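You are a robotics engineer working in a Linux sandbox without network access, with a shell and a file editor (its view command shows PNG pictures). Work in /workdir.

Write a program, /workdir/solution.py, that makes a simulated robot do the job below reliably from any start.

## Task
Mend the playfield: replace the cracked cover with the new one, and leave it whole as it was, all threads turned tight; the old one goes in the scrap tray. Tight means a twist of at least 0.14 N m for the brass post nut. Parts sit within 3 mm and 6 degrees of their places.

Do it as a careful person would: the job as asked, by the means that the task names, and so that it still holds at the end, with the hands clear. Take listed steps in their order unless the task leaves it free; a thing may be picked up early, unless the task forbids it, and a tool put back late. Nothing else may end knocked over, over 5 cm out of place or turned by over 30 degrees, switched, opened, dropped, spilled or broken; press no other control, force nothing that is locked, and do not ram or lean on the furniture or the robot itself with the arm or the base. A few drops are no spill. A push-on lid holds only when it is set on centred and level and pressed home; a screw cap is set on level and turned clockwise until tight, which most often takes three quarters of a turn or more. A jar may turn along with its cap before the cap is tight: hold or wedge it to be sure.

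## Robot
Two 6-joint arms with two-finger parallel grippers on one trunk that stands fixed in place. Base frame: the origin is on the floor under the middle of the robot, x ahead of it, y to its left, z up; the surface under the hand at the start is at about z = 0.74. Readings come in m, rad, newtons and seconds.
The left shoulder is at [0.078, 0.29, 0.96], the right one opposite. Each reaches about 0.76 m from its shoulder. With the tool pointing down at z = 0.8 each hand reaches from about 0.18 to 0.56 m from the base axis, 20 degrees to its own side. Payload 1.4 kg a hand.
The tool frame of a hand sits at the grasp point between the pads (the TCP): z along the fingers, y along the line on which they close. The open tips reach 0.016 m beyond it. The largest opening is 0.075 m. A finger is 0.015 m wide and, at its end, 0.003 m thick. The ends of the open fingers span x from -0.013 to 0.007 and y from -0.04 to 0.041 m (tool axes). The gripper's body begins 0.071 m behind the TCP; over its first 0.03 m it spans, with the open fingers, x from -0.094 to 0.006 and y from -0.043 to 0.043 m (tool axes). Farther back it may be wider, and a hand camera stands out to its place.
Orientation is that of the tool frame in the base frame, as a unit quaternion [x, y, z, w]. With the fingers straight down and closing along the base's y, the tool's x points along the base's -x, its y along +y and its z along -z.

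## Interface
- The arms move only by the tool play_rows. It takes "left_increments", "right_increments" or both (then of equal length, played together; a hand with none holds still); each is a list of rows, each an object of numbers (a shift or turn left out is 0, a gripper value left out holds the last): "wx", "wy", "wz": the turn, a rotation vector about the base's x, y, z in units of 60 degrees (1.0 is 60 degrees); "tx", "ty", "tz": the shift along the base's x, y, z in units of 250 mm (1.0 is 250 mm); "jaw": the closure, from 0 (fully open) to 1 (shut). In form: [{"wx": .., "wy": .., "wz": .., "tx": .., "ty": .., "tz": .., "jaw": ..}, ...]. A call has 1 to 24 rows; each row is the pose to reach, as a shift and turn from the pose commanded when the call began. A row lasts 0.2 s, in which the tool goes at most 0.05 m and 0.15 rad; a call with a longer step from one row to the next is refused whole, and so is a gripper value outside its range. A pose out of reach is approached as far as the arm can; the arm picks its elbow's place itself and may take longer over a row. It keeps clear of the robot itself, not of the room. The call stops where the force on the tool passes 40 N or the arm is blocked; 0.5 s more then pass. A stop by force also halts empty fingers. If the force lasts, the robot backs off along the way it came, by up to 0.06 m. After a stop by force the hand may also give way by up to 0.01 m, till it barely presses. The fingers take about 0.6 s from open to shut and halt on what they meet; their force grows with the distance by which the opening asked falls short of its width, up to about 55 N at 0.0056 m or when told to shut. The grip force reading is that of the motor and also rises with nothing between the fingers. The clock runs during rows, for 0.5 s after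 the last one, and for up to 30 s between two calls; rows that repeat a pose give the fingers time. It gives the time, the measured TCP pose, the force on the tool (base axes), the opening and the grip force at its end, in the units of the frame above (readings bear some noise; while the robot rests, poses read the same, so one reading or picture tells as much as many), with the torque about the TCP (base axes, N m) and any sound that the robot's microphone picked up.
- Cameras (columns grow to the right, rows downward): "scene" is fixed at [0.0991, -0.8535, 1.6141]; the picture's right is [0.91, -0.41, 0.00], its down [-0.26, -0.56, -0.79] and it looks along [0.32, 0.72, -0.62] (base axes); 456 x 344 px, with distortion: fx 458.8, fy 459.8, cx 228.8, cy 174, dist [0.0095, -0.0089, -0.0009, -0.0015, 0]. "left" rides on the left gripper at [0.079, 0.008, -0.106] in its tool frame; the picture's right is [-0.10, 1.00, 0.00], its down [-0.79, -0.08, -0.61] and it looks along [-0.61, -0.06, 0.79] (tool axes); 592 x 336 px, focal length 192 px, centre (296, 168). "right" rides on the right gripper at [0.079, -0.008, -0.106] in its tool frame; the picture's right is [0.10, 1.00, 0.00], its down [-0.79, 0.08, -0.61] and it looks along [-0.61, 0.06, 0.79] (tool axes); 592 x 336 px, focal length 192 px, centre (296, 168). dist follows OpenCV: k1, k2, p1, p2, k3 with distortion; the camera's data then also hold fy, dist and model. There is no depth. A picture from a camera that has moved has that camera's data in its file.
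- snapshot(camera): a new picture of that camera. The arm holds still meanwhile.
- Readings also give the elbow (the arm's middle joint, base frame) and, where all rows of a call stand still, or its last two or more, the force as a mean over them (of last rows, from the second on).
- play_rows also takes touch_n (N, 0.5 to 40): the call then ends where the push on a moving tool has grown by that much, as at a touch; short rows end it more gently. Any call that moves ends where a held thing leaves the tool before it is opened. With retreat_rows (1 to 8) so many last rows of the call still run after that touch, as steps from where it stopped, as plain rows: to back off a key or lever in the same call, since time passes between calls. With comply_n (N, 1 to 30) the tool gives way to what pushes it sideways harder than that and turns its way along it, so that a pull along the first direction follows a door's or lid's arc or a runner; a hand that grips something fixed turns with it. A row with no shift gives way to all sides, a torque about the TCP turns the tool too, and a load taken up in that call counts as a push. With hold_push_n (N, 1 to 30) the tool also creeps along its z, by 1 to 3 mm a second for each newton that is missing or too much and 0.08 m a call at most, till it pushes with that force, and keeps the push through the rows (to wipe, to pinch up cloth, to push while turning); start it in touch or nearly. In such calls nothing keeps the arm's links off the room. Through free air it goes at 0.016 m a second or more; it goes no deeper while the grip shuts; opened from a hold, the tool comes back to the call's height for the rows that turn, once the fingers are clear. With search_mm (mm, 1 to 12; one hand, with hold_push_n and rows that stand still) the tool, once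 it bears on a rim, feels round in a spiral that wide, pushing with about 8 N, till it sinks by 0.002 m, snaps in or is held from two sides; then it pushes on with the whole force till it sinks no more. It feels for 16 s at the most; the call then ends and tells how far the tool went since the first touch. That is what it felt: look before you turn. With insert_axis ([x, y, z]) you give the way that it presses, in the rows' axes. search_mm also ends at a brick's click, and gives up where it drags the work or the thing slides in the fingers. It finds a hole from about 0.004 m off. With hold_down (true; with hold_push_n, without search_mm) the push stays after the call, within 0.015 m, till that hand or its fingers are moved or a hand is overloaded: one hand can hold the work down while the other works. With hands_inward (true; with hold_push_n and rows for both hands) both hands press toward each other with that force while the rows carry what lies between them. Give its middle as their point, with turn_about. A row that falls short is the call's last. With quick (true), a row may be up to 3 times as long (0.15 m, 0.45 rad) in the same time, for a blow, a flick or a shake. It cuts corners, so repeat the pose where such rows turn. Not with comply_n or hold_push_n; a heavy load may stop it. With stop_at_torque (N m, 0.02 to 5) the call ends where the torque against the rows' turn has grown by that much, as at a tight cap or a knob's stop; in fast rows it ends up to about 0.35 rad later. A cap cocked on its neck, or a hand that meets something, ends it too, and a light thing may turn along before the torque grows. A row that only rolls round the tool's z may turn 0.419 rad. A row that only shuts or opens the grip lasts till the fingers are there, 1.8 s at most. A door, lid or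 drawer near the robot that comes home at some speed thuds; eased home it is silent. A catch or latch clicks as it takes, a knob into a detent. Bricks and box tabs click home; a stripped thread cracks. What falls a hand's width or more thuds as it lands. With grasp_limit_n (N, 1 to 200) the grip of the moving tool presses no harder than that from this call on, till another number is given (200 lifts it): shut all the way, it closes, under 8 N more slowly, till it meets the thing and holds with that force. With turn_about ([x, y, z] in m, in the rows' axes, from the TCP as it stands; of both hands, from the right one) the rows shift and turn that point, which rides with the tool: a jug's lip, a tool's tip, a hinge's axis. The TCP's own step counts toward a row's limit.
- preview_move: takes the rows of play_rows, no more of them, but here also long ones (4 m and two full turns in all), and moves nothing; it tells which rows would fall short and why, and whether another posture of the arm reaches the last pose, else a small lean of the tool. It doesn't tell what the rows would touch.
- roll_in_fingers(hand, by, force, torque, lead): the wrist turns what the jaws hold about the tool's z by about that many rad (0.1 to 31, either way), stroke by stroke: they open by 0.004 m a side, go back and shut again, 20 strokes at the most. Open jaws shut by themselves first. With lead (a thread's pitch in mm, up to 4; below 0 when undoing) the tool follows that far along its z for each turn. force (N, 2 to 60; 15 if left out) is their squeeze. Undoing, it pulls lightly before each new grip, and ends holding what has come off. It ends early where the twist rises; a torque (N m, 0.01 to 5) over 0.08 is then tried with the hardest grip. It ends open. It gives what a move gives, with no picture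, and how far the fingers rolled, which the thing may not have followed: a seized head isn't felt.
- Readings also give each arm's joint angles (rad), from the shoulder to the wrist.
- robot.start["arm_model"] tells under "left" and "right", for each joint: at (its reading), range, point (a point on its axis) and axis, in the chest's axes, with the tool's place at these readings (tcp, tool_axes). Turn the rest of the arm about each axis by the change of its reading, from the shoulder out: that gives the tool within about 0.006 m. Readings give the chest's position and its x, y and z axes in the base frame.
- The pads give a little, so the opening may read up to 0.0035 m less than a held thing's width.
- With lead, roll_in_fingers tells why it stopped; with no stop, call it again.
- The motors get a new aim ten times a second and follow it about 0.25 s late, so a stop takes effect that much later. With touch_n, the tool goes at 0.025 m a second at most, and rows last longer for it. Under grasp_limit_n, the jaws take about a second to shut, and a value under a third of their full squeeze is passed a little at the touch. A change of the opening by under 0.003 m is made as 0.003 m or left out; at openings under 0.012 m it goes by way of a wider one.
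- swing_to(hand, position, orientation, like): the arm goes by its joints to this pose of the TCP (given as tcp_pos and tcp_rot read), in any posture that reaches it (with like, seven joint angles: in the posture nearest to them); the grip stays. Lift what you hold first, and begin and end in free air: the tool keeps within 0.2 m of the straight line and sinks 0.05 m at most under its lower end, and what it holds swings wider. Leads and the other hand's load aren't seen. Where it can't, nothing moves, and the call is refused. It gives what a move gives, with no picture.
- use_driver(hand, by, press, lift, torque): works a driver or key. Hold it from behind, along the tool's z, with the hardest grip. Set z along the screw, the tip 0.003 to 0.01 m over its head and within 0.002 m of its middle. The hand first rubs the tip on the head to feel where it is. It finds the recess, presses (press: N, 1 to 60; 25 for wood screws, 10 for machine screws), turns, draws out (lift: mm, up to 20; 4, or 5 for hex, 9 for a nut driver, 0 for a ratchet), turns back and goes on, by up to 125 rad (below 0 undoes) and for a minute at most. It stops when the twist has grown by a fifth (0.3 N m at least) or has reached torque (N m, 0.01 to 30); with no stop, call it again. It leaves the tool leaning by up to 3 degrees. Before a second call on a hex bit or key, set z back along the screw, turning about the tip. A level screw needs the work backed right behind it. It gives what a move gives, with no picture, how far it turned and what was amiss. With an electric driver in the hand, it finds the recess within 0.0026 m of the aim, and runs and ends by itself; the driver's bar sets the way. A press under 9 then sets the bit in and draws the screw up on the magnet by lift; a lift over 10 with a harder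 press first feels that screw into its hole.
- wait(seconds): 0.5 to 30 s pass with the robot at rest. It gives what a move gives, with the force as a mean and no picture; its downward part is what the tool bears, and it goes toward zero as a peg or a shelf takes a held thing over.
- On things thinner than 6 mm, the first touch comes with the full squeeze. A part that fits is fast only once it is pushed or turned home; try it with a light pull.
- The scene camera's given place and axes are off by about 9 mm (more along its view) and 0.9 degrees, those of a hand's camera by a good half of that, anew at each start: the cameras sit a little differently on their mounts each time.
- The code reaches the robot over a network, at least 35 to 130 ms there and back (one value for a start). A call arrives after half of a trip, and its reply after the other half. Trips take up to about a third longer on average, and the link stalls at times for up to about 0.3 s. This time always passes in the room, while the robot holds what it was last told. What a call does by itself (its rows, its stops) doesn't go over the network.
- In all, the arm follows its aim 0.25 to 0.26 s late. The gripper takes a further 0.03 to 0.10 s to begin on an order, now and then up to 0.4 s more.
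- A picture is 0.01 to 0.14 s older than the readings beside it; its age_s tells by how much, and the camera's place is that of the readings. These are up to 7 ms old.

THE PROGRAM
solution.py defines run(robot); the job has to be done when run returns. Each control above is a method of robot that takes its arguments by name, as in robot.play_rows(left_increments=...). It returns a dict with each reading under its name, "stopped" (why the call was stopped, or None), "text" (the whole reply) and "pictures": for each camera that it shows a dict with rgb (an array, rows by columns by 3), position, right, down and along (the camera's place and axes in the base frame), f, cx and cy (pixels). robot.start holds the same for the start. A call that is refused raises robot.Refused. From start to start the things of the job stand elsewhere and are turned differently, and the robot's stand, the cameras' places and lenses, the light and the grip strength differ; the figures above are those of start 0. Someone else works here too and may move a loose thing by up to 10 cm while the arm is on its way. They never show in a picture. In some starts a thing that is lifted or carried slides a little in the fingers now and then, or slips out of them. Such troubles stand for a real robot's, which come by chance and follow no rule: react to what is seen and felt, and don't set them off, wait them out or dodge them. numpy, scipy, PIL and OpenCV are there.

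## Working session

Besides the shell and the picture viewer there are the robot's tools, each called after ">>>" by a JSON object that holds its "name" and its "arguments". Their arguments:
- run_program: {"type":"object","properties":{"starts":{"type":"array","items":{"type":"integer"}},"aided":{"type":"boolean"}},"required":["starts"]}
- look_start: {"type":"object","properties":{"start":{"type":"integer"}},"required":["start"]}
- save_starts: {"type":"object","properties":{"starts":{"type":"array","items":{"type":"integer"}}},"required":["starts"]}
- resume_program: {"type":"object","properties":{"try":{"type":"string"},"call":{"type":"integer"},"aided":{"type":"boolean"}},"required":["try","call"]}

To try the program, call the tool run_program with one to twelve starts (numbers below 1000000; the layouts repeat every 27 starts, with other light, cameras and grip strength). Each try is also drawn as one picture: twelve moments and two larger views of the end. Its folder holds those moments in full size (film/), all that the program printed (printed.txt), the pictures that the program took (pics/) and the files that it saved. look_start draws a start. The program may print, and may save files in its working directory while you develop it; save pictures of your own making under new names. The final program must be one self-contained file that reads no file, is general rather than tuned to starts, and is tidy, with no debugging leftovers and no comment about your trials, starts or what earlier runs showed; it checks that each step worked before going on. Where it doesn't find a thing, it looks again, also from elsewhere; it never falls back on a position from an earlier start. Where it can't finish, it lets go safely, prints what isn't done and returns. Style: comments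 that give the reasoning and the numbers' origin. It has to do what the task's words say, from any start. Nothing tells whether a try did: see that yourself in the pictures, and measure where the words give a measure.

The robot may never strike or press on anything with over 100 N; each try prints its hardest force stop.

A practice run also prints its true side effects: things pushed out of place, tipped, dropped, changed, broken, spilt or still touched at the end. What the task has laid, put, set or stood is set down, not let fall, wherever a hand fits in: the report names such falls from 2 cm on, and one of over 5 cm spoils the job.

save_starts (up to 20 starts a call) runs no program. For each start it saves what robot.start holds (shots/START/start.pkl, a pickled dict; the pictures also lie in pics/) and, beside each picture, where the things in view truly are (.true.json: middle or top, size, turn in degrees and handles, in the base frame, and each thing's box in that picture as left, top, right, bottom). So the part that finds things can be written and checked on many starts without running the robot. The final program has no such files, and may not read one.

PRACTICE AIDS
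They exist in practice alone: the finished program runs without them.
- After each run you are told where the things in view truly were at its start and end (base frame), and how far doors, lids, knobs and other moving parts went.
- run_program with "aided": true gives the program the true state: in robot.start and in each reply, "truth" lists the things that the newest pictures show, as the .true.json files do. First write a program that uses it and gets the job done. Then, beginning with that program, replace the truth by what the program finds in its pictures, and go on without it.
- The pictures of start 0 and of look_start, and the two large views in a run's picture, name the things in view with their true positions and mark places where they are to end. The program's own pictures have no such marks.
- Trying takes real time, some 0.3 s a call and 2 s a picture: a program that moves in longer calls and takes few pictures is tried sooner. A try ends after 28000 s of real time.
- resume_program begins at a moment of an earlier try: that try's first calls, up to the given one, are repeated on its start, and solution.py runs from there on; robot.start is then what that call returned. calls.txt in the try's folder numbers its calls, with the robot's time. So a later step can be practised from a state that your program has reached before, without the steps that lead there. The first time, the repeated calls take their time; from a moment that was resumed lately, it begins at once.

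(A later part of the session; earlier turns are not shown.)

```bash
cd /workdir; cat src/a_geom.py src/b_models.py
```

```text
import copy
import itertools

import cv2
import numpy as np
from scipy.ndimage import maximum_filter1d
from scipy.optimize import least_squares
from scipy.spatial import ConvexHull
from scipy.spatial.transform import Rotation

MM = 1e-3
UP = np.array([0.0, 0.0, 1.0])
TABLE = 0.74  # height of the table top, from the task


class Failed(Exception):
    """A step went amiss; another try may mend it."""


# ---------------------------------------------------------------- poses (4 x 4 matrices)

def rot(vector):
    return cv2.Rodrigues(np.asarray(vector, float).reshape(3))[0]


def rotvec(R):
    return Rotation.from_matrix(R).as_rotvec()


def frame(R=None, p=(0, 0, 0)):
    T = np.eye(4)
    T[:3, 3] = p
    if R is not None:
        T[:3, :3] = R
    return T


def level(p, yaw):
    return frame(rot([0, 0, yaw]), p)


def inv(T):
    return frame(T[:3, :3].T, -T[:3, :3].T @ T[:3, 3])


def apply(T, points):
    return np.asarray(points, float) @ T[:3, :3].T + T[:3, 3]


def gap(A, B):
    """Shift and turn (base axes) that take pose B to pose A."""
    return np.r_[A[:3, 3] - B[:3, 3], rotvec(A[:3, :3] @ B[:3, :3].T)]


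def moved(T, d):
    """Pose T after a shift d[:3] and, if given, a turn d[3:] about its own origin."""
    return frame(rot(d[3:]) @ T[:3, :3] if len(d) > 3 else T[:3, :3], T[:3, 3] + d[:3])


def raised(T, dz):
    return moved(T, dz * UP)


def yaw_of(T):
    return np.arctan2(T[1, 0] - T[0, 1], T[0, 0] + T[1, 1])


def tilt_of(T):
    return np.arccos(np.clip(T[2, 2], -1, 1))


def wrap(angle):
    return (angle + np.pi) % (2 * np.pi) - np.pi


def norm(v):
    return float(np.linalg.norm(v))


def unit(v):
    return v / (np.linalg.norm(v, axis=-1, keepdims=True) + 1e-12)


def tool_pose(point, heading, lean, tool_point=(0, 0, 0)):
    """Tool pose that brings tool_point to point, with the jaws closing along a level line.

    The camera sits behind the fingers as seen along the heading, and the fingers
    lean from straight down toward the heading.
    """
    R = rot([0, 0, heading]) @ rot([0, -lean, 0]) @ np.diag([-1.0, 1.0, -1.0])
    return frame(R, np.asarray(point, float) - R @ np.asarray(tool_point, float))


# ---------------------------------------------------------------- arm kinematics

class Linkage:
    """Closed-form posture of one arm; the link lengths come from the robot's arm_model."""

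    def __init__(self, start, side):
        model = start["arm_model"][side]
        joints = [0, 1, 3, 4, 5, 6]  # the third entry is a dummy without an axis
        points = np.array(model["point"])[joints] + start["chest position"]
        axes = np.array(model["axis"])[joints]
        at = np.array(model["at"])[joints]
        self.limits = np.array(model["range"])[joints]
        self.base = np.r_[points[0, :2], points[1, 2]]
        self.offset = norm(points[1] - self.base)
        upper, fore = points[2] - points[1], points[3] - points[2]
        self.upper, self.fore = norm(upper), norm(fore)
        self.straight = at[2] - np.arccos(unit(upper) @ unit(fore))  # elbow reading at full stretch
        centre = points[4] + axes[4] * (axes[4] @ (points[5] - points[4]))  # the last two axes meet here
        self.link = norm(centre - points[3])
        self.tool = np.array(model["tool_axes"]) @ (np.add(model["tcp"], start["chest position"]) - centre)

    def posture(self, T):
        """(room, axes, points): the least angle to a joint's end, and the joints' lines."""
        R = T[:3, :3]
        centre = T[:3, 3] - R @ self.tool
        out = unit((centre - self.base) * [1, 1, 0])
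        side = np.array([-out[1], out[0], 0.0])
        pitch = np.arctan2(R[:, 2] @ out, R[2, 2]) % (2 * np.pi)
        link = np.sin(pitch) * out + np.cos(pitch) * UP
        ahead = np.sin(pitch) * UP - np.cos(pitch) * out
        wrist, shoulder = centre - self.link * link, self.base + self.offset * out
        r, h = (wrist - shoulder) @ out, wrist[2] - shoulder[2]
        cos = (r * r + h * h - self.upper ** 2 - self.fore ** 2) / (2 * self.upper * self.fore)
        bend = np.arccos(np.clip(cos, -1, 1))
        lift = np.arctan2(r, h) - np.arctan2(self.fore * np.sin(bend), self.upper + self.fore * np.cos(bend))
        q = np.array([lift, bend + self.straight, pitch - lift - bend - self.straight,
                      np.pi / 2 + np.arcsin(np.clip(R[:, 2] @ side, -1, 1)),
                      np.arctan2(R[:, 1] @ ahead, -R[:, 0] @ ahead)])
        # Near full stretch the arm is stiff and its force reading poor: 0.3 rad counts as the elbow's end.
        room = min((q - self.limits[1:, 0]).min(), (self.limits[1:, 1] - q).min(), bend - 0.3 - max(cos - 1, 0))
        elbow = shoulder + self.upper * (np.sin(lift) * out + np.cos(lift) * UP)
        return (room, np.array([UP, side, side, side, ahead, R[:, 2]]),
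                np.array([self.base, shoulder, elbow, wrist, centre, centre]))

    def outward(self, point):
        return np.arctan2(point[1] - self.base[1], point[0] - self.base[0])

    def heading(self, T):
        """The direction square to the closing line, within half a turn of the arm's own."""
        out = self.outward(T[:3, 3])
        return out + wrap(np.arctan2(-T[0, 1], T[1, 1]) - out)

    def room(self, *poses):
        return min(self.posture(T)[0] for T in poses)

    def jacobian(self, T):
        _, axes, points = self.posture(T)
        return np.vstack([np.cross(axes, T[:3, 3] - points).T, axes.T])


# ---------------------------------------------------------------- what the things look like
# Shapes are in mm, measured from close pictures of the parts. Only the ratio of the two
# colours at an edge is used, which shade and colour cast leave as it is.

COLOURS = dict(cream=(225, 205, 140), ivory=(250, 245, 205), blue=(25, 55, 165), red=(200, 35, 35),
               green=(55, 115, 70), black=(35, 33, 35), table=(105, 110, 120), wood=(150, 110, 60),
               white=(230, 230, 230), yellowed=(150, 120, 50), moss=(65, 80, 50), rust=(110, 55, 28),
               orange=(200, 90, 20))
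OPPONENTS = np.array([[0.2, 0.2, 0.2], [1, -1, 0], [0.5, 0.5, -1]], np.float32)


def tone(rgb):
    """Log brightness, red against green, yellow against blue; the 20 tames the grain in the dark."""
    return np.log(np.asarray(rgb, np.float32) + 20) @ OPPONENTS.T


class Outline:
    """Points on a thing's visible edges, each with a normal, a tangent and the step in tone across it."""

    def __init__(self):
        self.points, self.normals, self.tangents, self.steps = (np.zeros((0, 3)) for _ in range(4))
        self.face = np.zeros(0)  # 1: shows only while the side face below it does, -1: only while not
        self.solids = []  # corner points of convex parts that can hide the edges

    def add(self, points, normals, inside, outside, face=0, tangents=None):
        n = len(points)
        normals = np.broadcast_to(normals, (n, 3))
        tangents = np.cross(UP, normals) if tangents is None else np.broadcast_to(tangents, (n, 3))
        self.points = np.vstack([self.points, points * MM])
        self.normals = np.vstack([self.normals, normals])
        self.tangents = np.vstack([self.tangents, tangents])
        self.steps = np.vstack([self.steps, np.tile(tone(COLOURS[outside]) - tone(COLOURS[inside]), (n, 1))])
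        self.face = np.r_[self.face, np.full(n, face)]

    def line(self, a, b, left, right, trim=1.5, face=0):
        a, b = np.array([*a, 0.0]), np.array([*b, 0.0])
        length, d = norm(b - a), unit(b - a)
        along = np.linspace(trim, length - trim, max(3, round(length / 3)))
        self.add(a + along[:, None] * d, [d[1], -d[0], 0], left, right, face)

    def polygon(self, corners, inside, outside):
        for a, b in zip(corners, corners[1:] + corners[:1]):
            self.line(a, b, inside, outside, trim=3)

    def arc(self, centre, radii, span, inside, outside, n):
        rx, ry = np.broadcast_to(radii, 2)
        t = np.radians(span[0] + (span[1] - span[0]) * (np.arange(n) + 0.5) / n)
        self.add(np.c_[centre[0] + rx * np.cos(t), centre[1] + ry * np.sin(t), 0 * t],
                 unit(np.c_[ry * np.cos(t), rx * np.sin(t), 0 * t]), inside, outside)

    def rounded(self, corners, radius, inside, outside):
        """The line at this distance round a polygon whose corners run anticlockwise."""
        corners = np.array(corners, float)
        after = np.roll(corners, -1, axis=0)
        normals = unit((after - corners)[:, ::-1] * [1, -1])
        angles = np.degrees(np.arctan2(normals[:, 1], normals[:, 0]))
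        for k, (a, b, normal) in enumerate(zip(corners, after, normals)):
            self.line(a + radius * normal, b + radius * normal, inside, outside)
            turn = (angles[k] - angles[k - 1]) % 360
            self.arc(a, radius, (angles[k] - turn, angles[k]), inside, outside, round(turn / 20))

    def diamond(self, x, y, w, h, inside, outside):
        self.polygon([(x, y + h), (x - w, y), (x, y - h), (x + w, y)], inside, outside)

    def heart(self, x, y, sx, sy, inside, outside, first=0.75, n=10):
        """The usual heart curve without its cusps; with sy below 0 it is a spade's blade."""
        def curve(t):
            return np.c_[x + sx * 16 * np.sin(t) ** 3,
                         y + sy * (13 * np.cos(t) - 5 * np.cos(2 * t) - 2 * np.cos(3 * t) - np.cos(4 * t)), 0 * t]
        t = np.linspace(first, 2.4, n)
        t = np.r_[t, -t]
        self.add(curve(t), unit(np.cross(UP, curve(t + 1e-3) - curve(t))) * np.sign(sy), inside, outside)


def prism(centres, radius, z0, z1):
    """Corner points (m) of an upright prism round some circles (mm)."""
    t = np.arange(12) * np.pi / 6
    ring = np.concatenate([np.add(c, radius * np.c_[np.cos(t), np.sin(t)]) for c in centres])
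    return np.vstack([np.c_[ring, np.full(len(ring), z)] for z in (z0, z1)]) * MM


def corners(x, y):
    return np.array([(-x, -y), (x, -y), (x, y), (-x, y)])


# The cover's frame: the middle of its top face, y toward its narrow end.
HOLES = np.array([(-18.0, 54.0), (-18.0, -30.0), (18.0, -54.0)])  # far stud, plain pin, near stud
COVER_RIM, COVER_THICK = 11.5, 3 * MM  # its edge runs this far (mm) round the holes
# The playfield's frame: the middle of its top face, x away from the blue band.
FIELD_TOP = TABLE + 24 * MM
SEAT = np.array([-35.0, 6.0, 32.0])  # the fitted cover's frame in it
POSTS = HOLES + SEAT[:2]
FAR, NEAR = 0, 2
COVER_TOP, REST_TOP, TRAY_FLOOR = FIELD_TOP + SEAT[2] * MM, TABLE + 14 * MM, TABLE + 4 * MM
PITCH, THREAD = 0.8 * MM, 4.8 * MM  # an M5 thread, which a nut leaves after six turns
STUD_HEIGHT = 10 * MM  # the studs' tapered tips stand this far above the cover

# Convex solids, as points on their edges. A nut's frame is the middle of its underside; its bore shows
# as a black dot a little below its top face. The tray's is the middle of its floor.
NUT, BORE = np.vstack([prism([(0, 0)], 10, 4, 14), prism([(0, 0)], 5.5, 0, 4)]), 13.2 * MM * UP
HEAD = 9 * MM * UP  # the middle of its knurled head
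COVER = prism(np.vstack(np.linspace(HOLES, np.roll(HOLES, 1, axis=0), 5, endpoint=False)), COVER_RIM, -3, 0)
REST = prism(corners(38, 34) + (-6, -7), 2, -17, -3)  # in the frame of the cover that lies on it
RAILS = [prism([(-40, y), (28, y)], 6, -17, -3) for y in (23, -37)]
TRAY = np.vstack([prism(corners(45, 75), *part) for part in ((10, 18, 21), (7, -3, 18))])
TRAY_WALLS = [prism(corners(51, 81)[[k - 1, k]], 4, -4, 21) for k in range(4)]
SLAB, LEAFLET = prism(corners(109, 84), 1, -24, 0), prism([(-210, 148), (210, 148)], 1, -24, -20)
LEAFLET = np.vstack([LEAFLET, LEAFLET + [0, 0.19, 0], LEAFLET + [0, 0.134, 0.262]])
FITTINGS = [prism(POSTS, 13, 0, 32), np.vstack([prism([(28, -36)], 14, 0, 18), prism([(90, -60)], 8, 0, 18)])]
STUDS = {post: prism([POSTS[post]], 11, 30, 47) for post in (FAR, NEAR)}  # with their nuts


RIM, FACE, HOLE = 1, 2, 3


def nut_parts(eye):
    """(solid, kind) of a nut's parts from back to front, as seen from this height (mm) in its frame."""
    def part(radius, z0, z1, kind):
        return prism([(0, 0)], radius, z0, z1), kind
    collar, head = part(6, 0, 4, RIM), part(10, 4, 14, RIM)
    if eye > 4:
        return [collar, head] + [part(10, 14, 14, FACE), part(2.5, 13.6, 13.6, HOLE)] * bool(eye > 14)
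    return [head, part(10, 4, 4, FACE), collar] + [part(6, 0, 0, FACE), part(2.5, 0.4, 0.4, HOLE)] * bool(eye < 0)


def playfield_outline():
    o = Outline()
    rim = [((-81, 85), (-110, 85), "blue"), ((-110, 85), (-110, -85), "blue"), ((-110, -85), (-81, -85), "blue"),
           ((-79, -85), (-5, -85), "red"), ((6, -85), (110, -85), "cream"), ((110, -85), (110, -21), "cream"),
           ((110, -2), (110, 85), "ivory"), ((110, 85), (41, 85), "ivory"), ((17, 85), (-79, 85), "cream")]
    for a, b, colour in rim:
        o.line(a, b, colour, "table", face=-1)
        if colour in ("blue", "red"):  # cream is too like the wooden side to be told from it
            o.line(a, b, colour, "wood", face=1)
    o.line((-79.3, -47), (-79.3, 85), "blue", "cream")
    o.line((-79.3, -47.7), (-0.4, -85), "cream", "red", trim=5)
    o.arc((93.6, 53.7), (82.5, 74.2), (157, 280), "green", "cream", 55)
    o.arc((93.7, 53.7), (66.3, 57.9), (150, 282), "ivory", "green", 48)
    for y in (60.3, 26.1, -8.05):
        o.polygon([(-102.9, y), (-95.85, y - 16.4), (-88.8, y)], "cream", "blue")
    o.diamond(74.95, 23.85, 8.0, 11.85, "red", "ivory")
    o.heart(83.7, 61.25, 0.71, 0.72, "red", "ivory")
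    o.heart(50.6, 62.65, 0.64, -0.61, "black", "ivory", first=1.15, n=8)
    o.solids = [*FITTINGS, *STUDS.values()]
    return o


def cover_outline(face, border, print_, ground=None):
    o = Outline()
    if ground:
        o.rounded(HOLES, COVER_RIM, border, ground)
    o.rounded(HOLES + [0, 0.15], 7.67, face, border)
    for hole in HOLES:
        o.arc(hole, 2.85, (0, 360), "black", face, 6)
    o.heart(-4.0, -23.0, 0.68, 0.67, print_, face)
    o.diamond(-10.0, 6.0, 6.7, 9.5, print_, face)
    o.heart(-15.05, 31.7, 0.35, -0.34, border, face, first=1.3, n=4)
    return o


# A finger in the tool's axes (mm), y counted outward from its pad: the pad's end and
# sloping far edge, and the ridge of its back. These make its silhouette for the hand's camera.
PAD_EDGE = np.array([(6.5, 0.3, 15.4), (-4.5, 0.3, 15.75), (-14.7, 0.3, 5), (-24.9, 0.3, -10), (-40.6, 0.3, -35)])
BACK_EDGE = np.array([(6.6, 2.5, 15), (7.9, 6.6, -13.8), (9.1, 12, -30), (10, 19.4, -50)])
FULL_OPENING = 0.075


def finger_outline(camera):
    """The silhouette of the fully open fingers from this place (m) in the tool's frame."""
    o = Outline()
    for sign in (-1, 1):
        for edge, outward in ((PAD_EDGE, -sign), (BACK_EDGE, sign)):
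            corners = (edge + [0, FULL_OPENING / 2 / MM, 0]) * [1, sign, 1]
            for a, b in zip(corners, corners[1:]):
                length, d = norm(b - a), unit(b - a)
                normal = unit(np.cross(d, a - camera / MM))
                o.add(a + np.linspace(2, length - 2, round(length / 2.4))[:, None] * d,
                      normal * np.sign(normal[1] * outward), "black", "table", tangents=d)
    return o


def gripper_solids(opening):
    """Convex parts (tool frame, m) that together hide what the gripper hides from its camera."""
    rear = [(x, y, -60) for x in (-60, 8) for y in (0, 28)]
    parts = [np.vstack([PAD_EDGE[:4], BACK_EDGE[:2]]), np.vstack([PAD_EDGE[3:], BACK_EDGE[1:], rear])]
    solids = [(part * MM + [0, opening / 2, 0]) * [1, sign, 1] for part in parts for sign in (-1, 1)]
    return solids + [np.array([(x, y, z) for x in (-90, 6) for y in (-62, 62) for z in (-66, -125)]) * MM]


def finger_points(opening):
    """Points (tool frame, m) on the fingers' edges."""
    return np.vstack([(FINGER + [0, opening / 2, 0]) * [1, sign, 1] for sign in (-1, 1)])


FINGER = np.vstack([np.linspace(a, b, 5) for edge in (PAD_EDGE, BACK_EDGE) for a, b in zip(edge, edge[1:])]) * MM
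# Points on the front of the gripper's body and on the camera's case.
BODY = np.hstack([np.mgrid[-94:7:20, -60:61:20, -71:-70].reshape(3, -1), np.mgrid[65:94:14, -22:23:22, -120:-91:14].reshape(3, -1)]).T * MM
PLAYFIELD = playfield_outline()
NEW_COVER = cover_outline("white", "blue", "red")
OLD_COVER, SCRAPPED_COVER = (cover_outline("yellowed", "moss", "rust", ground) for ground in (None, "orange"))
```

```bash
cd /workdir; cat src/c_vision.py
```

```text
# ---------------------------------------------------------------- finding things in pictures

class View:
    """A picture with its camera; pose is the best estimate of the camera's frame in the room."""

    def __init__(self, picture):
        self.rgb = picture["rgb"].astype(np.float32)
        self.focal = np.array([picture["f"], picture.get("fy", picture["f"])])
        self.centre = np.array([picture["cx"], picture["cy"]]) - 0.5
        axes = np.array([picture["right"], picture["down"], picture["along"]]).T
        self.pose = frame(Rotation.from_matrix(axes).as_matrix(), picture["position"])
        self.hidden = np.zeros(self.rgb.shape[:2], np.uint8)
        self.fix = None  # the fit of the playfield, if it gave the pose

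    def pixel(self, points):
        """Pixels of points in the camera's frame (the scene lens bends them by under a pixel)."""
        return points[..., :2] / np.maximum(points[..., 2:], 1e-3) * self.focal + self.centre

    def project(self, points):
        return self.pixel(apply(inv(self.pose), points))

    def on_level(self, pixel, z):
        """Where the pixel's ray meets this height."""
        ray = self.pose[:3, :3] @ np.r_[(pixel - self.centre) / self.focal, 1]
        return self.pose[:3, 3] + ray * (z - self.pose[2, 3]) / min(ray[2], -1e-3)

    def colours(self, pixels):
        pixels = pixels.astype(np.float32)
        return cv2.remap(self.rgb, pixels[..., 0], pixels[..., 1], cv2.INTER_LINEAR, borderMode=cv2.BORDER_REPLICATE)

    def silhouettes(self, T, solids):
        """Mask of these convex parts, whose frame is T in the camera's."""
        mask = np.zeros_like(self.hidden)
        for solid in solids:
            corners = apply(T, solid)
            corners = corners[corners[:, 2] > 5 * MM]
            if len(corners) > 2:
                hull = cv2.convexHull(np.clip(self.pixel(corners), -3000, 3000).round().astype(np.int32))
                cv2.fillConvexPoly(mask, hull, 1)
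        return mask

    def without(self, T, solids):
        """A copy that ignores these solids, whose frame is T in the room, and 3 pixels round them."""
        view = copy.copy(self)
        view.hidden = self.hidden | cv2.dilate(self.silhouettes(inv(self.pose) @ T, solids), np.ones((7, 7), np.uint8))
        return view

    def shows(self, pixels, hidden=None):
        hidden = self.hidden if hidden is None else hidden
        size = np.array(hidden.shape[::-1])
        u, v = np.moveaxis(np.clip(pixels, 0, size - 1).round().astype(int), -1, 0)
        return np.all((pixels > 3) & (pixels < size - 4), axis=-1) & (hidden[v, u] == 0)

    def plan(self, plane, half, cell):
        """The picture laid on a square in the x and y of the frame plane: (points, colours, seen)."""
        g = np.arange(-half, half + cell / 2, cell)
        points = apply(plane, np.stack([*np.meshgrid(g, g), np.zeros((len(g), len(g)))], axis=-1))
        local = apply(inv(self.pose), points)
        pixels = self.pixel(local)
        return points, self.colours(pixels), self.shows(pixels) & (local[..., 2] > 0.02)


def edge_profiles(view, T, outline, reach):
    """Looks for each visible edge point within reach pixels across its expected place.

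    Gives the points' indices, pixels and normals, and for each half pixel along the
    normal a refined offset and how well a colour step there matches the expected one.
    """
    local = apply(T, outline.points)
    pixels = view.pixel(local)
    facing = (unit(inv(T)[:3, 3] - outline.points) * outline.normals).sum(1)
    usable = view.shows(pixels, view.hidden | view.silhouettes(T, outline.solids)) & (local[:, 2] > 0.02)
    usable &= ~((outline.face < 0) & (facing > 0) | (outline.face > 0) & (facing < 0.2))
    index = np.flatnonzero(usable)
    if len(index) < 4:
        return None
    pixels, points = pixels[index], outline.points[index]
    tangents = unit(view.pixel(apply(T, points + 1e-4 * outline.tangents[index])) - pixels)
    normals = tangents[:, ::-1] * [1, -1]
    outward = view.pixel(apply(T, points + 1e-4 * outline.normals[index])) - pixels
    normals *= np.sign((normals * outward).sum(1))[:, None]
    offsets = np.arange(-2 * reach - 4, 2 * reach + 5) / 2
    line = pixels[:, None] + offsets[:, None] * normals[:, None]
    side = 0.8 * tangents[:, None]
    profile = (2 * view.colours(line) + view.colours(line + side) + view.colours(line - side)) / 4
    inside, outside = (profile[:, :-8] + profile[:, 1:-7]) / 2, (profile[:, 8:] + profile[:, 7:-1]) / 2
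    step, wanted = tone(outside) - tone(inside), outline.steps[index][:, None]
    likeness = (unit(step) * unit(wanted)).sum(2)
    strength = np.linalg.norm(step, axis=2) / np.linalg.norm(wanted, axis=2)
    match = np.clip((likeness - 0.6) / 0.3, 0, 1) * np.clip(2 * strength, 0, 1)  # glare may halve a step
    slope, direction = profile[:, 2:] - profile[:, :-2], unit(outside - inside)
    before, here, after = ((part * direction).sum(2) for part in (slope[:, 2:-4], slope[:, 3:-3], slope[:, 4:-2]))
    steepest = (here >= before) & (here > after) & (here > 3)
    vertex = np.clip(0.5 * (before - after) / np.minimum(before - 2 * here + after, -1e-3), -0.5, 0.5)
    return index, pixels, normals, offsets[4:-4] + vertex / 2, match * steepest


class Fit:
    """An outline's pose in the camera's frame, with the count and share of edge points that agree."""

    def __init__(self, pose, count, share, covariance):
        self.pose, self.count, self.share, self.covariance = pose, count, share, covariance


def fit_outline(view, guess, outline, reaches, spread=(0.01, 0.05), pivot=(0, 0, 0)):
    """Robust fit of an outline's pose to the picture, in ever narrower search bands.

    spread is how far (m, rad, about the pivot in the camera's frame) the guess may be off;
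    it only settles what the picture leaves open. Gives a Fit or None.
    """
    T, fit, to_pivot = guess.copy(), None, frame(None, -np.asarray(pivot, float))
    prior = np.diag(1 / np.repeat(spread, 3) ** 2)
    for stage, reach in enumerate(reaches):
        found = edge_profiles(view, T, outline, reach)
        if found is None:
            return None
        index, pixels, normals, offsets, score = found
        rows, expected = np.arange(len(index)), np.zeros(len(index))
        if stage == 0:  # the edges first vote for a common shift, so that none latches on to a neighbour
            g = np.arange(-reach, reach + 1)
            shifts = np.stack(np.meshgrid(g, g), axis=-1).reshape(-1, 2)
            votes = cv2.blur(cv2.dilate(score.astype(np.float32), np.ones((1, 5), np.uint8)), (3, 1))
            columns = np.clip(np.round((shifts @ normals.T + reach) * 2).astype(int), 0, votes.shape[1] - 1)
            expected = normals @ shifts[votes[rows, columns].sum(1).argmax()]
        best = (score * np.exp(-0.5 * ((offsets - expected[:, None]) / (0.6 * reach)) ** 2)).argmax(1)
        good = score[rows, best] > 0.25
        if good.sum() < 8:
            return None
        normals, trust = normals[good], score[rows, best][good]
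        targets = pixels[good] + offsets[rows, best][good, None] * normals
        for round_ in range(6):
            local = apply(T, outline.points[index[good]])
            residual = ((targets - view.pixel(local)) * normals).sum(1)
            across = normals * view.focal / local[:, 2:]
            gradient = np.c_[across, -(across * local[:, :2]).sum(1) / local[:, 2]]
            J = np.c_[gradient, np.cross(local - pivot, gradient)]
            stray = (residual - expected[good] * (round_ == 0)) / max(1.0, reach * (0.7 if round_ < 3 else 0.4))
            weight = trust * np.clip(1 - stray ** 2, 0, 1) ** 2 / 0.5 ** 2  # an edge is good to half a pixel
            back = to_pivot @ guess @ inv(to_pivot @ T)
            information = J.T @ (J * weight[:, None]) + prior
            d = np.linalg.solve(information, J.T @ (weight * residual) + prior @ np.r_[back[:3, 3], rotvec(back[:3, :3])])
            T = inv(to_pivot) @ frame(rot(d[3:]), d[:3]) @ to_pivot @ T
        count = int((np.abs(residual) < 0.7).sum())
        fit = Fit(T, count, count / len(index), np.linalg.inv(information))
    return fit


def sweep_outline(view, outline, plane, half, cell, turns=72, keep=4):
    """Poses, best first, at which an outline matches the picture in a square of this plane."""
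    points, colours, seen = view.plan(plane, half, cell)
    smooth = cv2.GaussianBlur(tone(colours), (0, 0), 1.3)
    slopes = np.stack(np.gradient(smooth, axis=(1, 0)))
    slopes *= cv2.erode(seen.astype(np.uint8), np.ones((3, 3), np.uint8))[..., None]
    slopes /= np.sqrt((slopes ** 2).sum((0, 3), keepdims=True)) + 0.08  # strong edges count no more than clear ones
    radius = int(np.linalg.norm(outline.points, axis=1).max() / cell) + 2
    slopes = [cv2.copyMakeBorder(s.astype(np.float32), *[radius] * 4, cv2.BORDER_CONSTANT) for s in slopes]
    use = outline.face <= 0
    best, best_yaw = np.full(seen.shape, -np.inf), np.zeros(seen.shape)
    for yaw in np.arange(turns) * 2 * np.pi / turns:
        R = rot([0, 0, yaw])
        u, v = (outline.points[use] @ R.T / cell + radius).round().astype(int).T[:2]
        score = 0
        for slope, part in zip(slopes, (outline.normals[use] @ R.T).T):
            kernel = np.zeros((2 * radius + 1, 2 * radius + 1, 3), np.float32)
            np.add.at(kernel, (v, u), part[:, None] * unit(outline.steps[use]))
            score = score + cv2.matchTemplate(slope, kernel, cv2.TM_CCORR)
        best_yaw[score > best] = yaw
        best = np.maximum(best, score)
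    poses = []
    for _ in range(keep):
        peak = np.unravel_index(best.argmax(), best.shape)
        poses.append(frame(plane[:3, :3] @ rot(best_yaw[peak] * UP), points[peak]))
        best[np.linalg.norm(points - points[peak], axis=-1) < 0.015] = -np.inf
    return poses


def refit(view, outline, guess, spread=(4 * MM, 0.06), least=30):
    """Pose in the room of a printed thing that lies close to the guess, or None."""
    local = inv(view.pose) @ guess
    fits = (fit_outline(view, local, outline, (reach, 4, 2, 2), spread, local[:3, 3]) for reach in (8, 16))
    return next((view.pose @ fit.pose for fit in fits if fit and fit.count >= least and fit.share > 0.45), None)


def locate(view, outline, plane, half, cell, least):
    """(count of edge points that agree, pose) for each place where a flat printed thing shows near this plane.

    The leaflet shows the same things, but smaller and on a slope: a match counts only if
    its own perspective puts it within 3 cm and 0.3 rad of the plane.
    """
    for pose in sweep_outline(view, outline, plane, half, cell):
        guess = inv(view.pose) @ pose
        fit = fit_outline(view, guess, outline, (8, 6, 4, 2, 2), (0.01, 0.1), guess[:3, 3])
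        if fit and fit.count >= least and fit.share > 0.5:
            off = inv(plane) @ view.pose @ fit.pose
            if abs(off[2, 3]) < 0.03 and tilt_of(off) < 0.3:
                yield fit.count, plane @ off


def looks_new(view, cover):
    """The two covers have one shape and print, but only the new one's border is blue."""
    pixels = view.project(apply(cover, NEW_COVER.points + 2 * MM * NEW_COVER.normals))
    return np.percentile(tone(view.colours(pixels[None, view.shows(pixels)]))[..., 2], 25) < -0.12


def warmth(colours):
    """Hue (0 is red, 1 yellow) and saturation, for warm colours."""
    r, g, b = np.moveaxis(colours, -1, 0)
    return (g - b) / np.maximum(r - b, 1), (r - b) / (r + 4)


def warm_mask(view, hues, least):
    """The pixels with a hue in this band and at least this saturation."""
    hue, saturation = warmth(cv2.GaussianBlur(view.rgb, (0, 0), 0.6))
    return np.uint8((saturation > least) & (hue > hues[0]) & (hue < hues[1]) & (view.hidden == 0))


def blobs(mask, least):
    """Middle pixels of a mask's patches of at least this area, the largest first."""
    _, _, stats, middles = cv2.connectedComponentsWithStats(mask)
    return [middles[1 + k] for k in np.argsort(-stats[1:, 4]) if stats[1 + k, 4] >= least]


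def fit_solid(view, mask, solid, guess, freedoms):
    """Fits a convex solid's silhouette to a mask; the pose may change by the rows of freedoms.

    Gives (score, pose), with a score up to 1: how much of the silhouette the mask fills, less
    how much of a ring round it. A solid that is mostly hidden scores 0.
    """
    corners = view.project(apply(guess, solid))
    size = np.ptp(corners, axis=0).max()
    if not 4 < size < 600:
        return 0.0, guess
    stride, low, high = max(1, int(size / 30)), corners.min(0) - 0.4 * size, corners.max(0) + 0.4 * size
    grid = np.mgrid[int(low[0]):int(high[0]):stride, int(low[1]):int(high[1]):stride].reshape(2, -1).T
    shown = view.shows(grid)
    if shown.sum() < 30:
        return 0.0, guess
    seen = mask[grid[shown, 1], grid[shown, 0]]

    def distance(values, pixels):  # the last value swells the silhouette, as blur does
        hull = cv2.convexHull(view.project(apply(moved(guess, values[:-1] @ freedoms), solid)).astype(np.float32))[:, 0]
        normals = unit((np.roll(hull, -1, axis=0) - hull)[:, ::-1] * [1, -1])
        return ((pixels @ normals.T - (hull * normals).sum(1)).max(1) - values[-1]) / stride

    def residuals(values, softness):
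        filled = 0.5 - 0.5 * np.tanh(distance(values - 1, grid[shown]) / softness)
        return np.r_[filled - seen, 0.3 * (values[:-1] - 1), 2 * (values[-1] - 1)]

    values = np.ones(len(freedoms) + 1)  # counted from 1, since the solver's trial steps are relative
    for softness in (3.0, 1.2):
        values = least_squares(residuals, values, diff_step=0.01, max_nfev=15, ftol=2e-3, args=[softness]).x
    pose, d = moved(guess, (values[:-1] - 1) @ freedoms), distance(np.r_[values[:-1] - 1, 0], grid)
    inside, ring = d[shown] < -1, (d[shown] > 1) & (d[shown] < 4)
    if inside.sum() < max(4, 0.35 * (d < -1).sum()) or ring.sum() < 10:
        return 0.0, guess
    return seen[inside].mean() - seen[ring].mean(), pose


def find_tray(view, *guesses):
    """The scrap tray's frame (middle of its floor, y along its length), or None."""
    orange = warm_mask(view, (0.08, 0.54), 0.66)
    patches = cv2.findContours(orange, cv2.RETR_EXTERNAL, cv2.CHAIN_APPROX_SIMPLE)[0]
    if not patches:
        return None
    hull = cv2.convexHull(max(patches, key=cv2.contourArea))
    mask = cv2.fillConvexPoly(np.zeros(orange.shape), hull, 1)  # its white label and what lies in it count as tray
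    middle = view.on_level((hull.min((0, 1)) + hull.max((0, 1))) / 2, TRAY_FLOOR)
    guesses += tuple(level(middle, yaw) for yaw in np.arange(4) * np.pi / 4)
    freedoms = np.diag([0.02, 0.02, 0, 0, 0, 0.3])[[0, 1, 5]]
    score, pose = best_match(fit_solid(view, mask, TRAY, guess, freedoms) for guess in guesses)
    return pose if score > 0.88 else None


def resting_nuts(foot):
    """The poses in which a nut can rest with its head over the point foot, the upright one first.

    It stands on either face, leans on the rims of its collar and head, or lies on its side.
    """
    ways = [(0, 0), (np.pi, 0), *itertools.product((np.pi / 4, np.pi / 2), np.arange(24) * np.pi / 12)]
    turns = [frame(rot([0, 0, yaw]) @ rot([0, tilt, 0])) for tilt, yaw in ways]
    return [moved(T, foot - np.r_[apply(T, HEAD)[:2], apply(T, NUT)[:, 2].min()]) for T in turns]


def match_nut(view, poses, reach):
    """For each pose of a nut, (score, pose shifted sideways by up to reach to where it fits best).

    A score adds up evidence, in square mm: brass within the silhouette and none round it, an
    edge along it, an even brightness on the flat faces (the knurled rim is streaked) and a bore
    that stands out. In full view a nut gets 280 to 700, and shade or print of its colour under 200.
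    """
    cell, half = 0.7 * MM, 22
    centre, margin = apply(poses[0], HEAD), round(reach / cell)
    middle, zoom = view.project(centre), apply(inv(view.pose), centre)[2] / view.focal[0] / cell
    grid = np.mgrid[-half - margin:half + margin + 1, -half - margin:half + margin + 1].T
    seen, colours = view.shows(middle + grid / zoom), view.colours(middle + grid / zoom)
    hue, saturation = warmth(colours)
    # Brass mirrors what is round it, so it only has to be richer than that; glare and red tell nothing.
    mute = (colours[..., 0] > 240) | (hue <= 0.2) & (saturation > 0.6)
    saturation *= (hue > 0.2) & (hue < 1.1)
    least = np.clip(np.percentile(saturation[np.linalg.norm(grid, axis=-1) > half], 85) + 0.2, 0.3, 0.62)
    brass = np.clip((saturation - least) / 0.1, mute - 1.0, 1)
    brass = cv2.morphologyEx(brass, cv2.MORPH_CLOSE, cv2.getStructuringElement(cv2.MORPH_ELLIPSE, (5, 5)))
    bright = np.log(colours.mean(-1) + 10)
    slope = np.sqrt(np.square(np.gradient(tone(colours), axis=(0, 1))).sum((0, 3)))
    edge = slope / (slope + 0.08) - 0.4

    def total(image, where):
        return cv2.matchTemplate((image * seen).astype(np.float32), where.astype(np.float32), cv2.TM_CCORR)

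    matches = []
    for pose in poses:
        labels = np.zeros((2 * half + 1, 2 * half + 1), np.uint8)
        for part, label in nut_parts(apply(inv(pose), view.pose[:3, 3])[2] / MM):
            corners = (view.project(apply(pose, part)) - middle) * zoom + half
            cv2.fillConvexPoly(labels, cv2.convexHull((corners * 8).round().astype(np.int32)), label, shift=3)
        core, body, halo = (cv2.blur(np.float32(labels > 0), (k, k)) > least for k, least in ((3, 0.99), (3, 0.01), (9, 0.01)))
        face, hole = cv2.erode(np.uint8(labels == FACE), np.ones((3, 3))), labels == HOLE
        # The ring has 1 / 2.6 of the silhouette's area, so an even patch of brass colour gains nothing.
        score = total(brass, labels > 0) - 2.6 * total(np.maximum(brass, 0), halo > body) + 2 * total(edge, body > core)
        if face.sum() > 10:
            area, hole_area = total(1, face) + 1e-3, total(1, hole) + 1e-3
            mean = total(bright, face) / area
            spread = np.sqrt(np.maximum(total(bright ** 2, face) / area - mean ** 2, 0) + 0.08 ** 2)
            score += 0.7 * area * np.log(0.35 / spread)
            score += hole_area * np.clip(4 * np.abs(mean - total(bright, hole) / hole_area), 0, 3)
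        shift = np.array(np.unravel_index(score.argmax(), score.shape))[::-1] - margin
        head = apply(pose, HEAD)
        found = view.on_level(view.project(head) + shift / zoom, head[2])
        matches.append((score.max() * (cell / MM) ** 2, moved(pose, found - head)))
    return matches


def best_match(matches):
    return max(matches, key=lambda match: match[0], default=(0, None))


def judge(views, feet):
    """(score, pose) for each way in which a nut may rest near each of these points, as several views agree on it."""
    for foot in feet:
        for matches in zip(*(match_nut(view, resting_nuts(foot), 0.01) for view in views)):
            scores, nuts = zip(*matches)
            nut = np.median(nuts, axis=0)
            strays = np.linalg.norm((nuts - nut)[:, :3, 3], axis=1) / MM  # 2 mm is what the cameras may be off
            yield np.mean(scores - 15 * np.maximum(strays - 2, 0)), nut


def find_bore(view, top, reach):
    """The middle of an upright nut's top face within reach of top, at that height, or None.

    It shows as a black dot 5 mm wide, with brighter brass, or glare, on every side of it.
    """
    cell, radius = 0.5 * MM, 16
    points, colours, seen = view.plan(frame(None, top), reach + radius * cell, cell)
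    bright = np.log(colours[..., 0] + 4)
    y, x = np.mgrid[-radius:radius + 1, -radius:radius + 1] * cell
    r, sector = np.hypot(x, y), np.floor(np.arctan2(y, x) / (np.pi / 3)) % 6

    def mean(image, where):
        return cv2.matchTemplate(image.astype(np.float32), (where / where.sum()).astype(np.float32), cv2.TM_CCORR)

    ring = (r > 4 * MM) & (r < 7.5 * MM)
    dot = mean(bright, r < 2.2 * MM)
    contrast = np.min([mean(bright, ring & (sector == k)) for k in range(6)], axis=0) - dot
    contrast *= (mean(warmth(colours)[1], ring) > 0.6) | (mean(colours[..., 0], ring) > 215)
    contrast[mean(seen, r < 2.2 * MM) < 0.3] = 0
    peak = np.unravel_index(contrast.argmax(), contrast.shape)
    if contrast[peak] < 0.2:
        return None
    middles = points[radius:-radius, radius:-radius]
    weights = np.clip(dot[peak] + 0.4 * contrast[peak] - dot, 0, None) * (np.linalg.norm(middles - middles[peak], axis=-1) < 3 * MM)
    return (middles * weights[..., None]).sum((0, 1)) / weights.sum()
```

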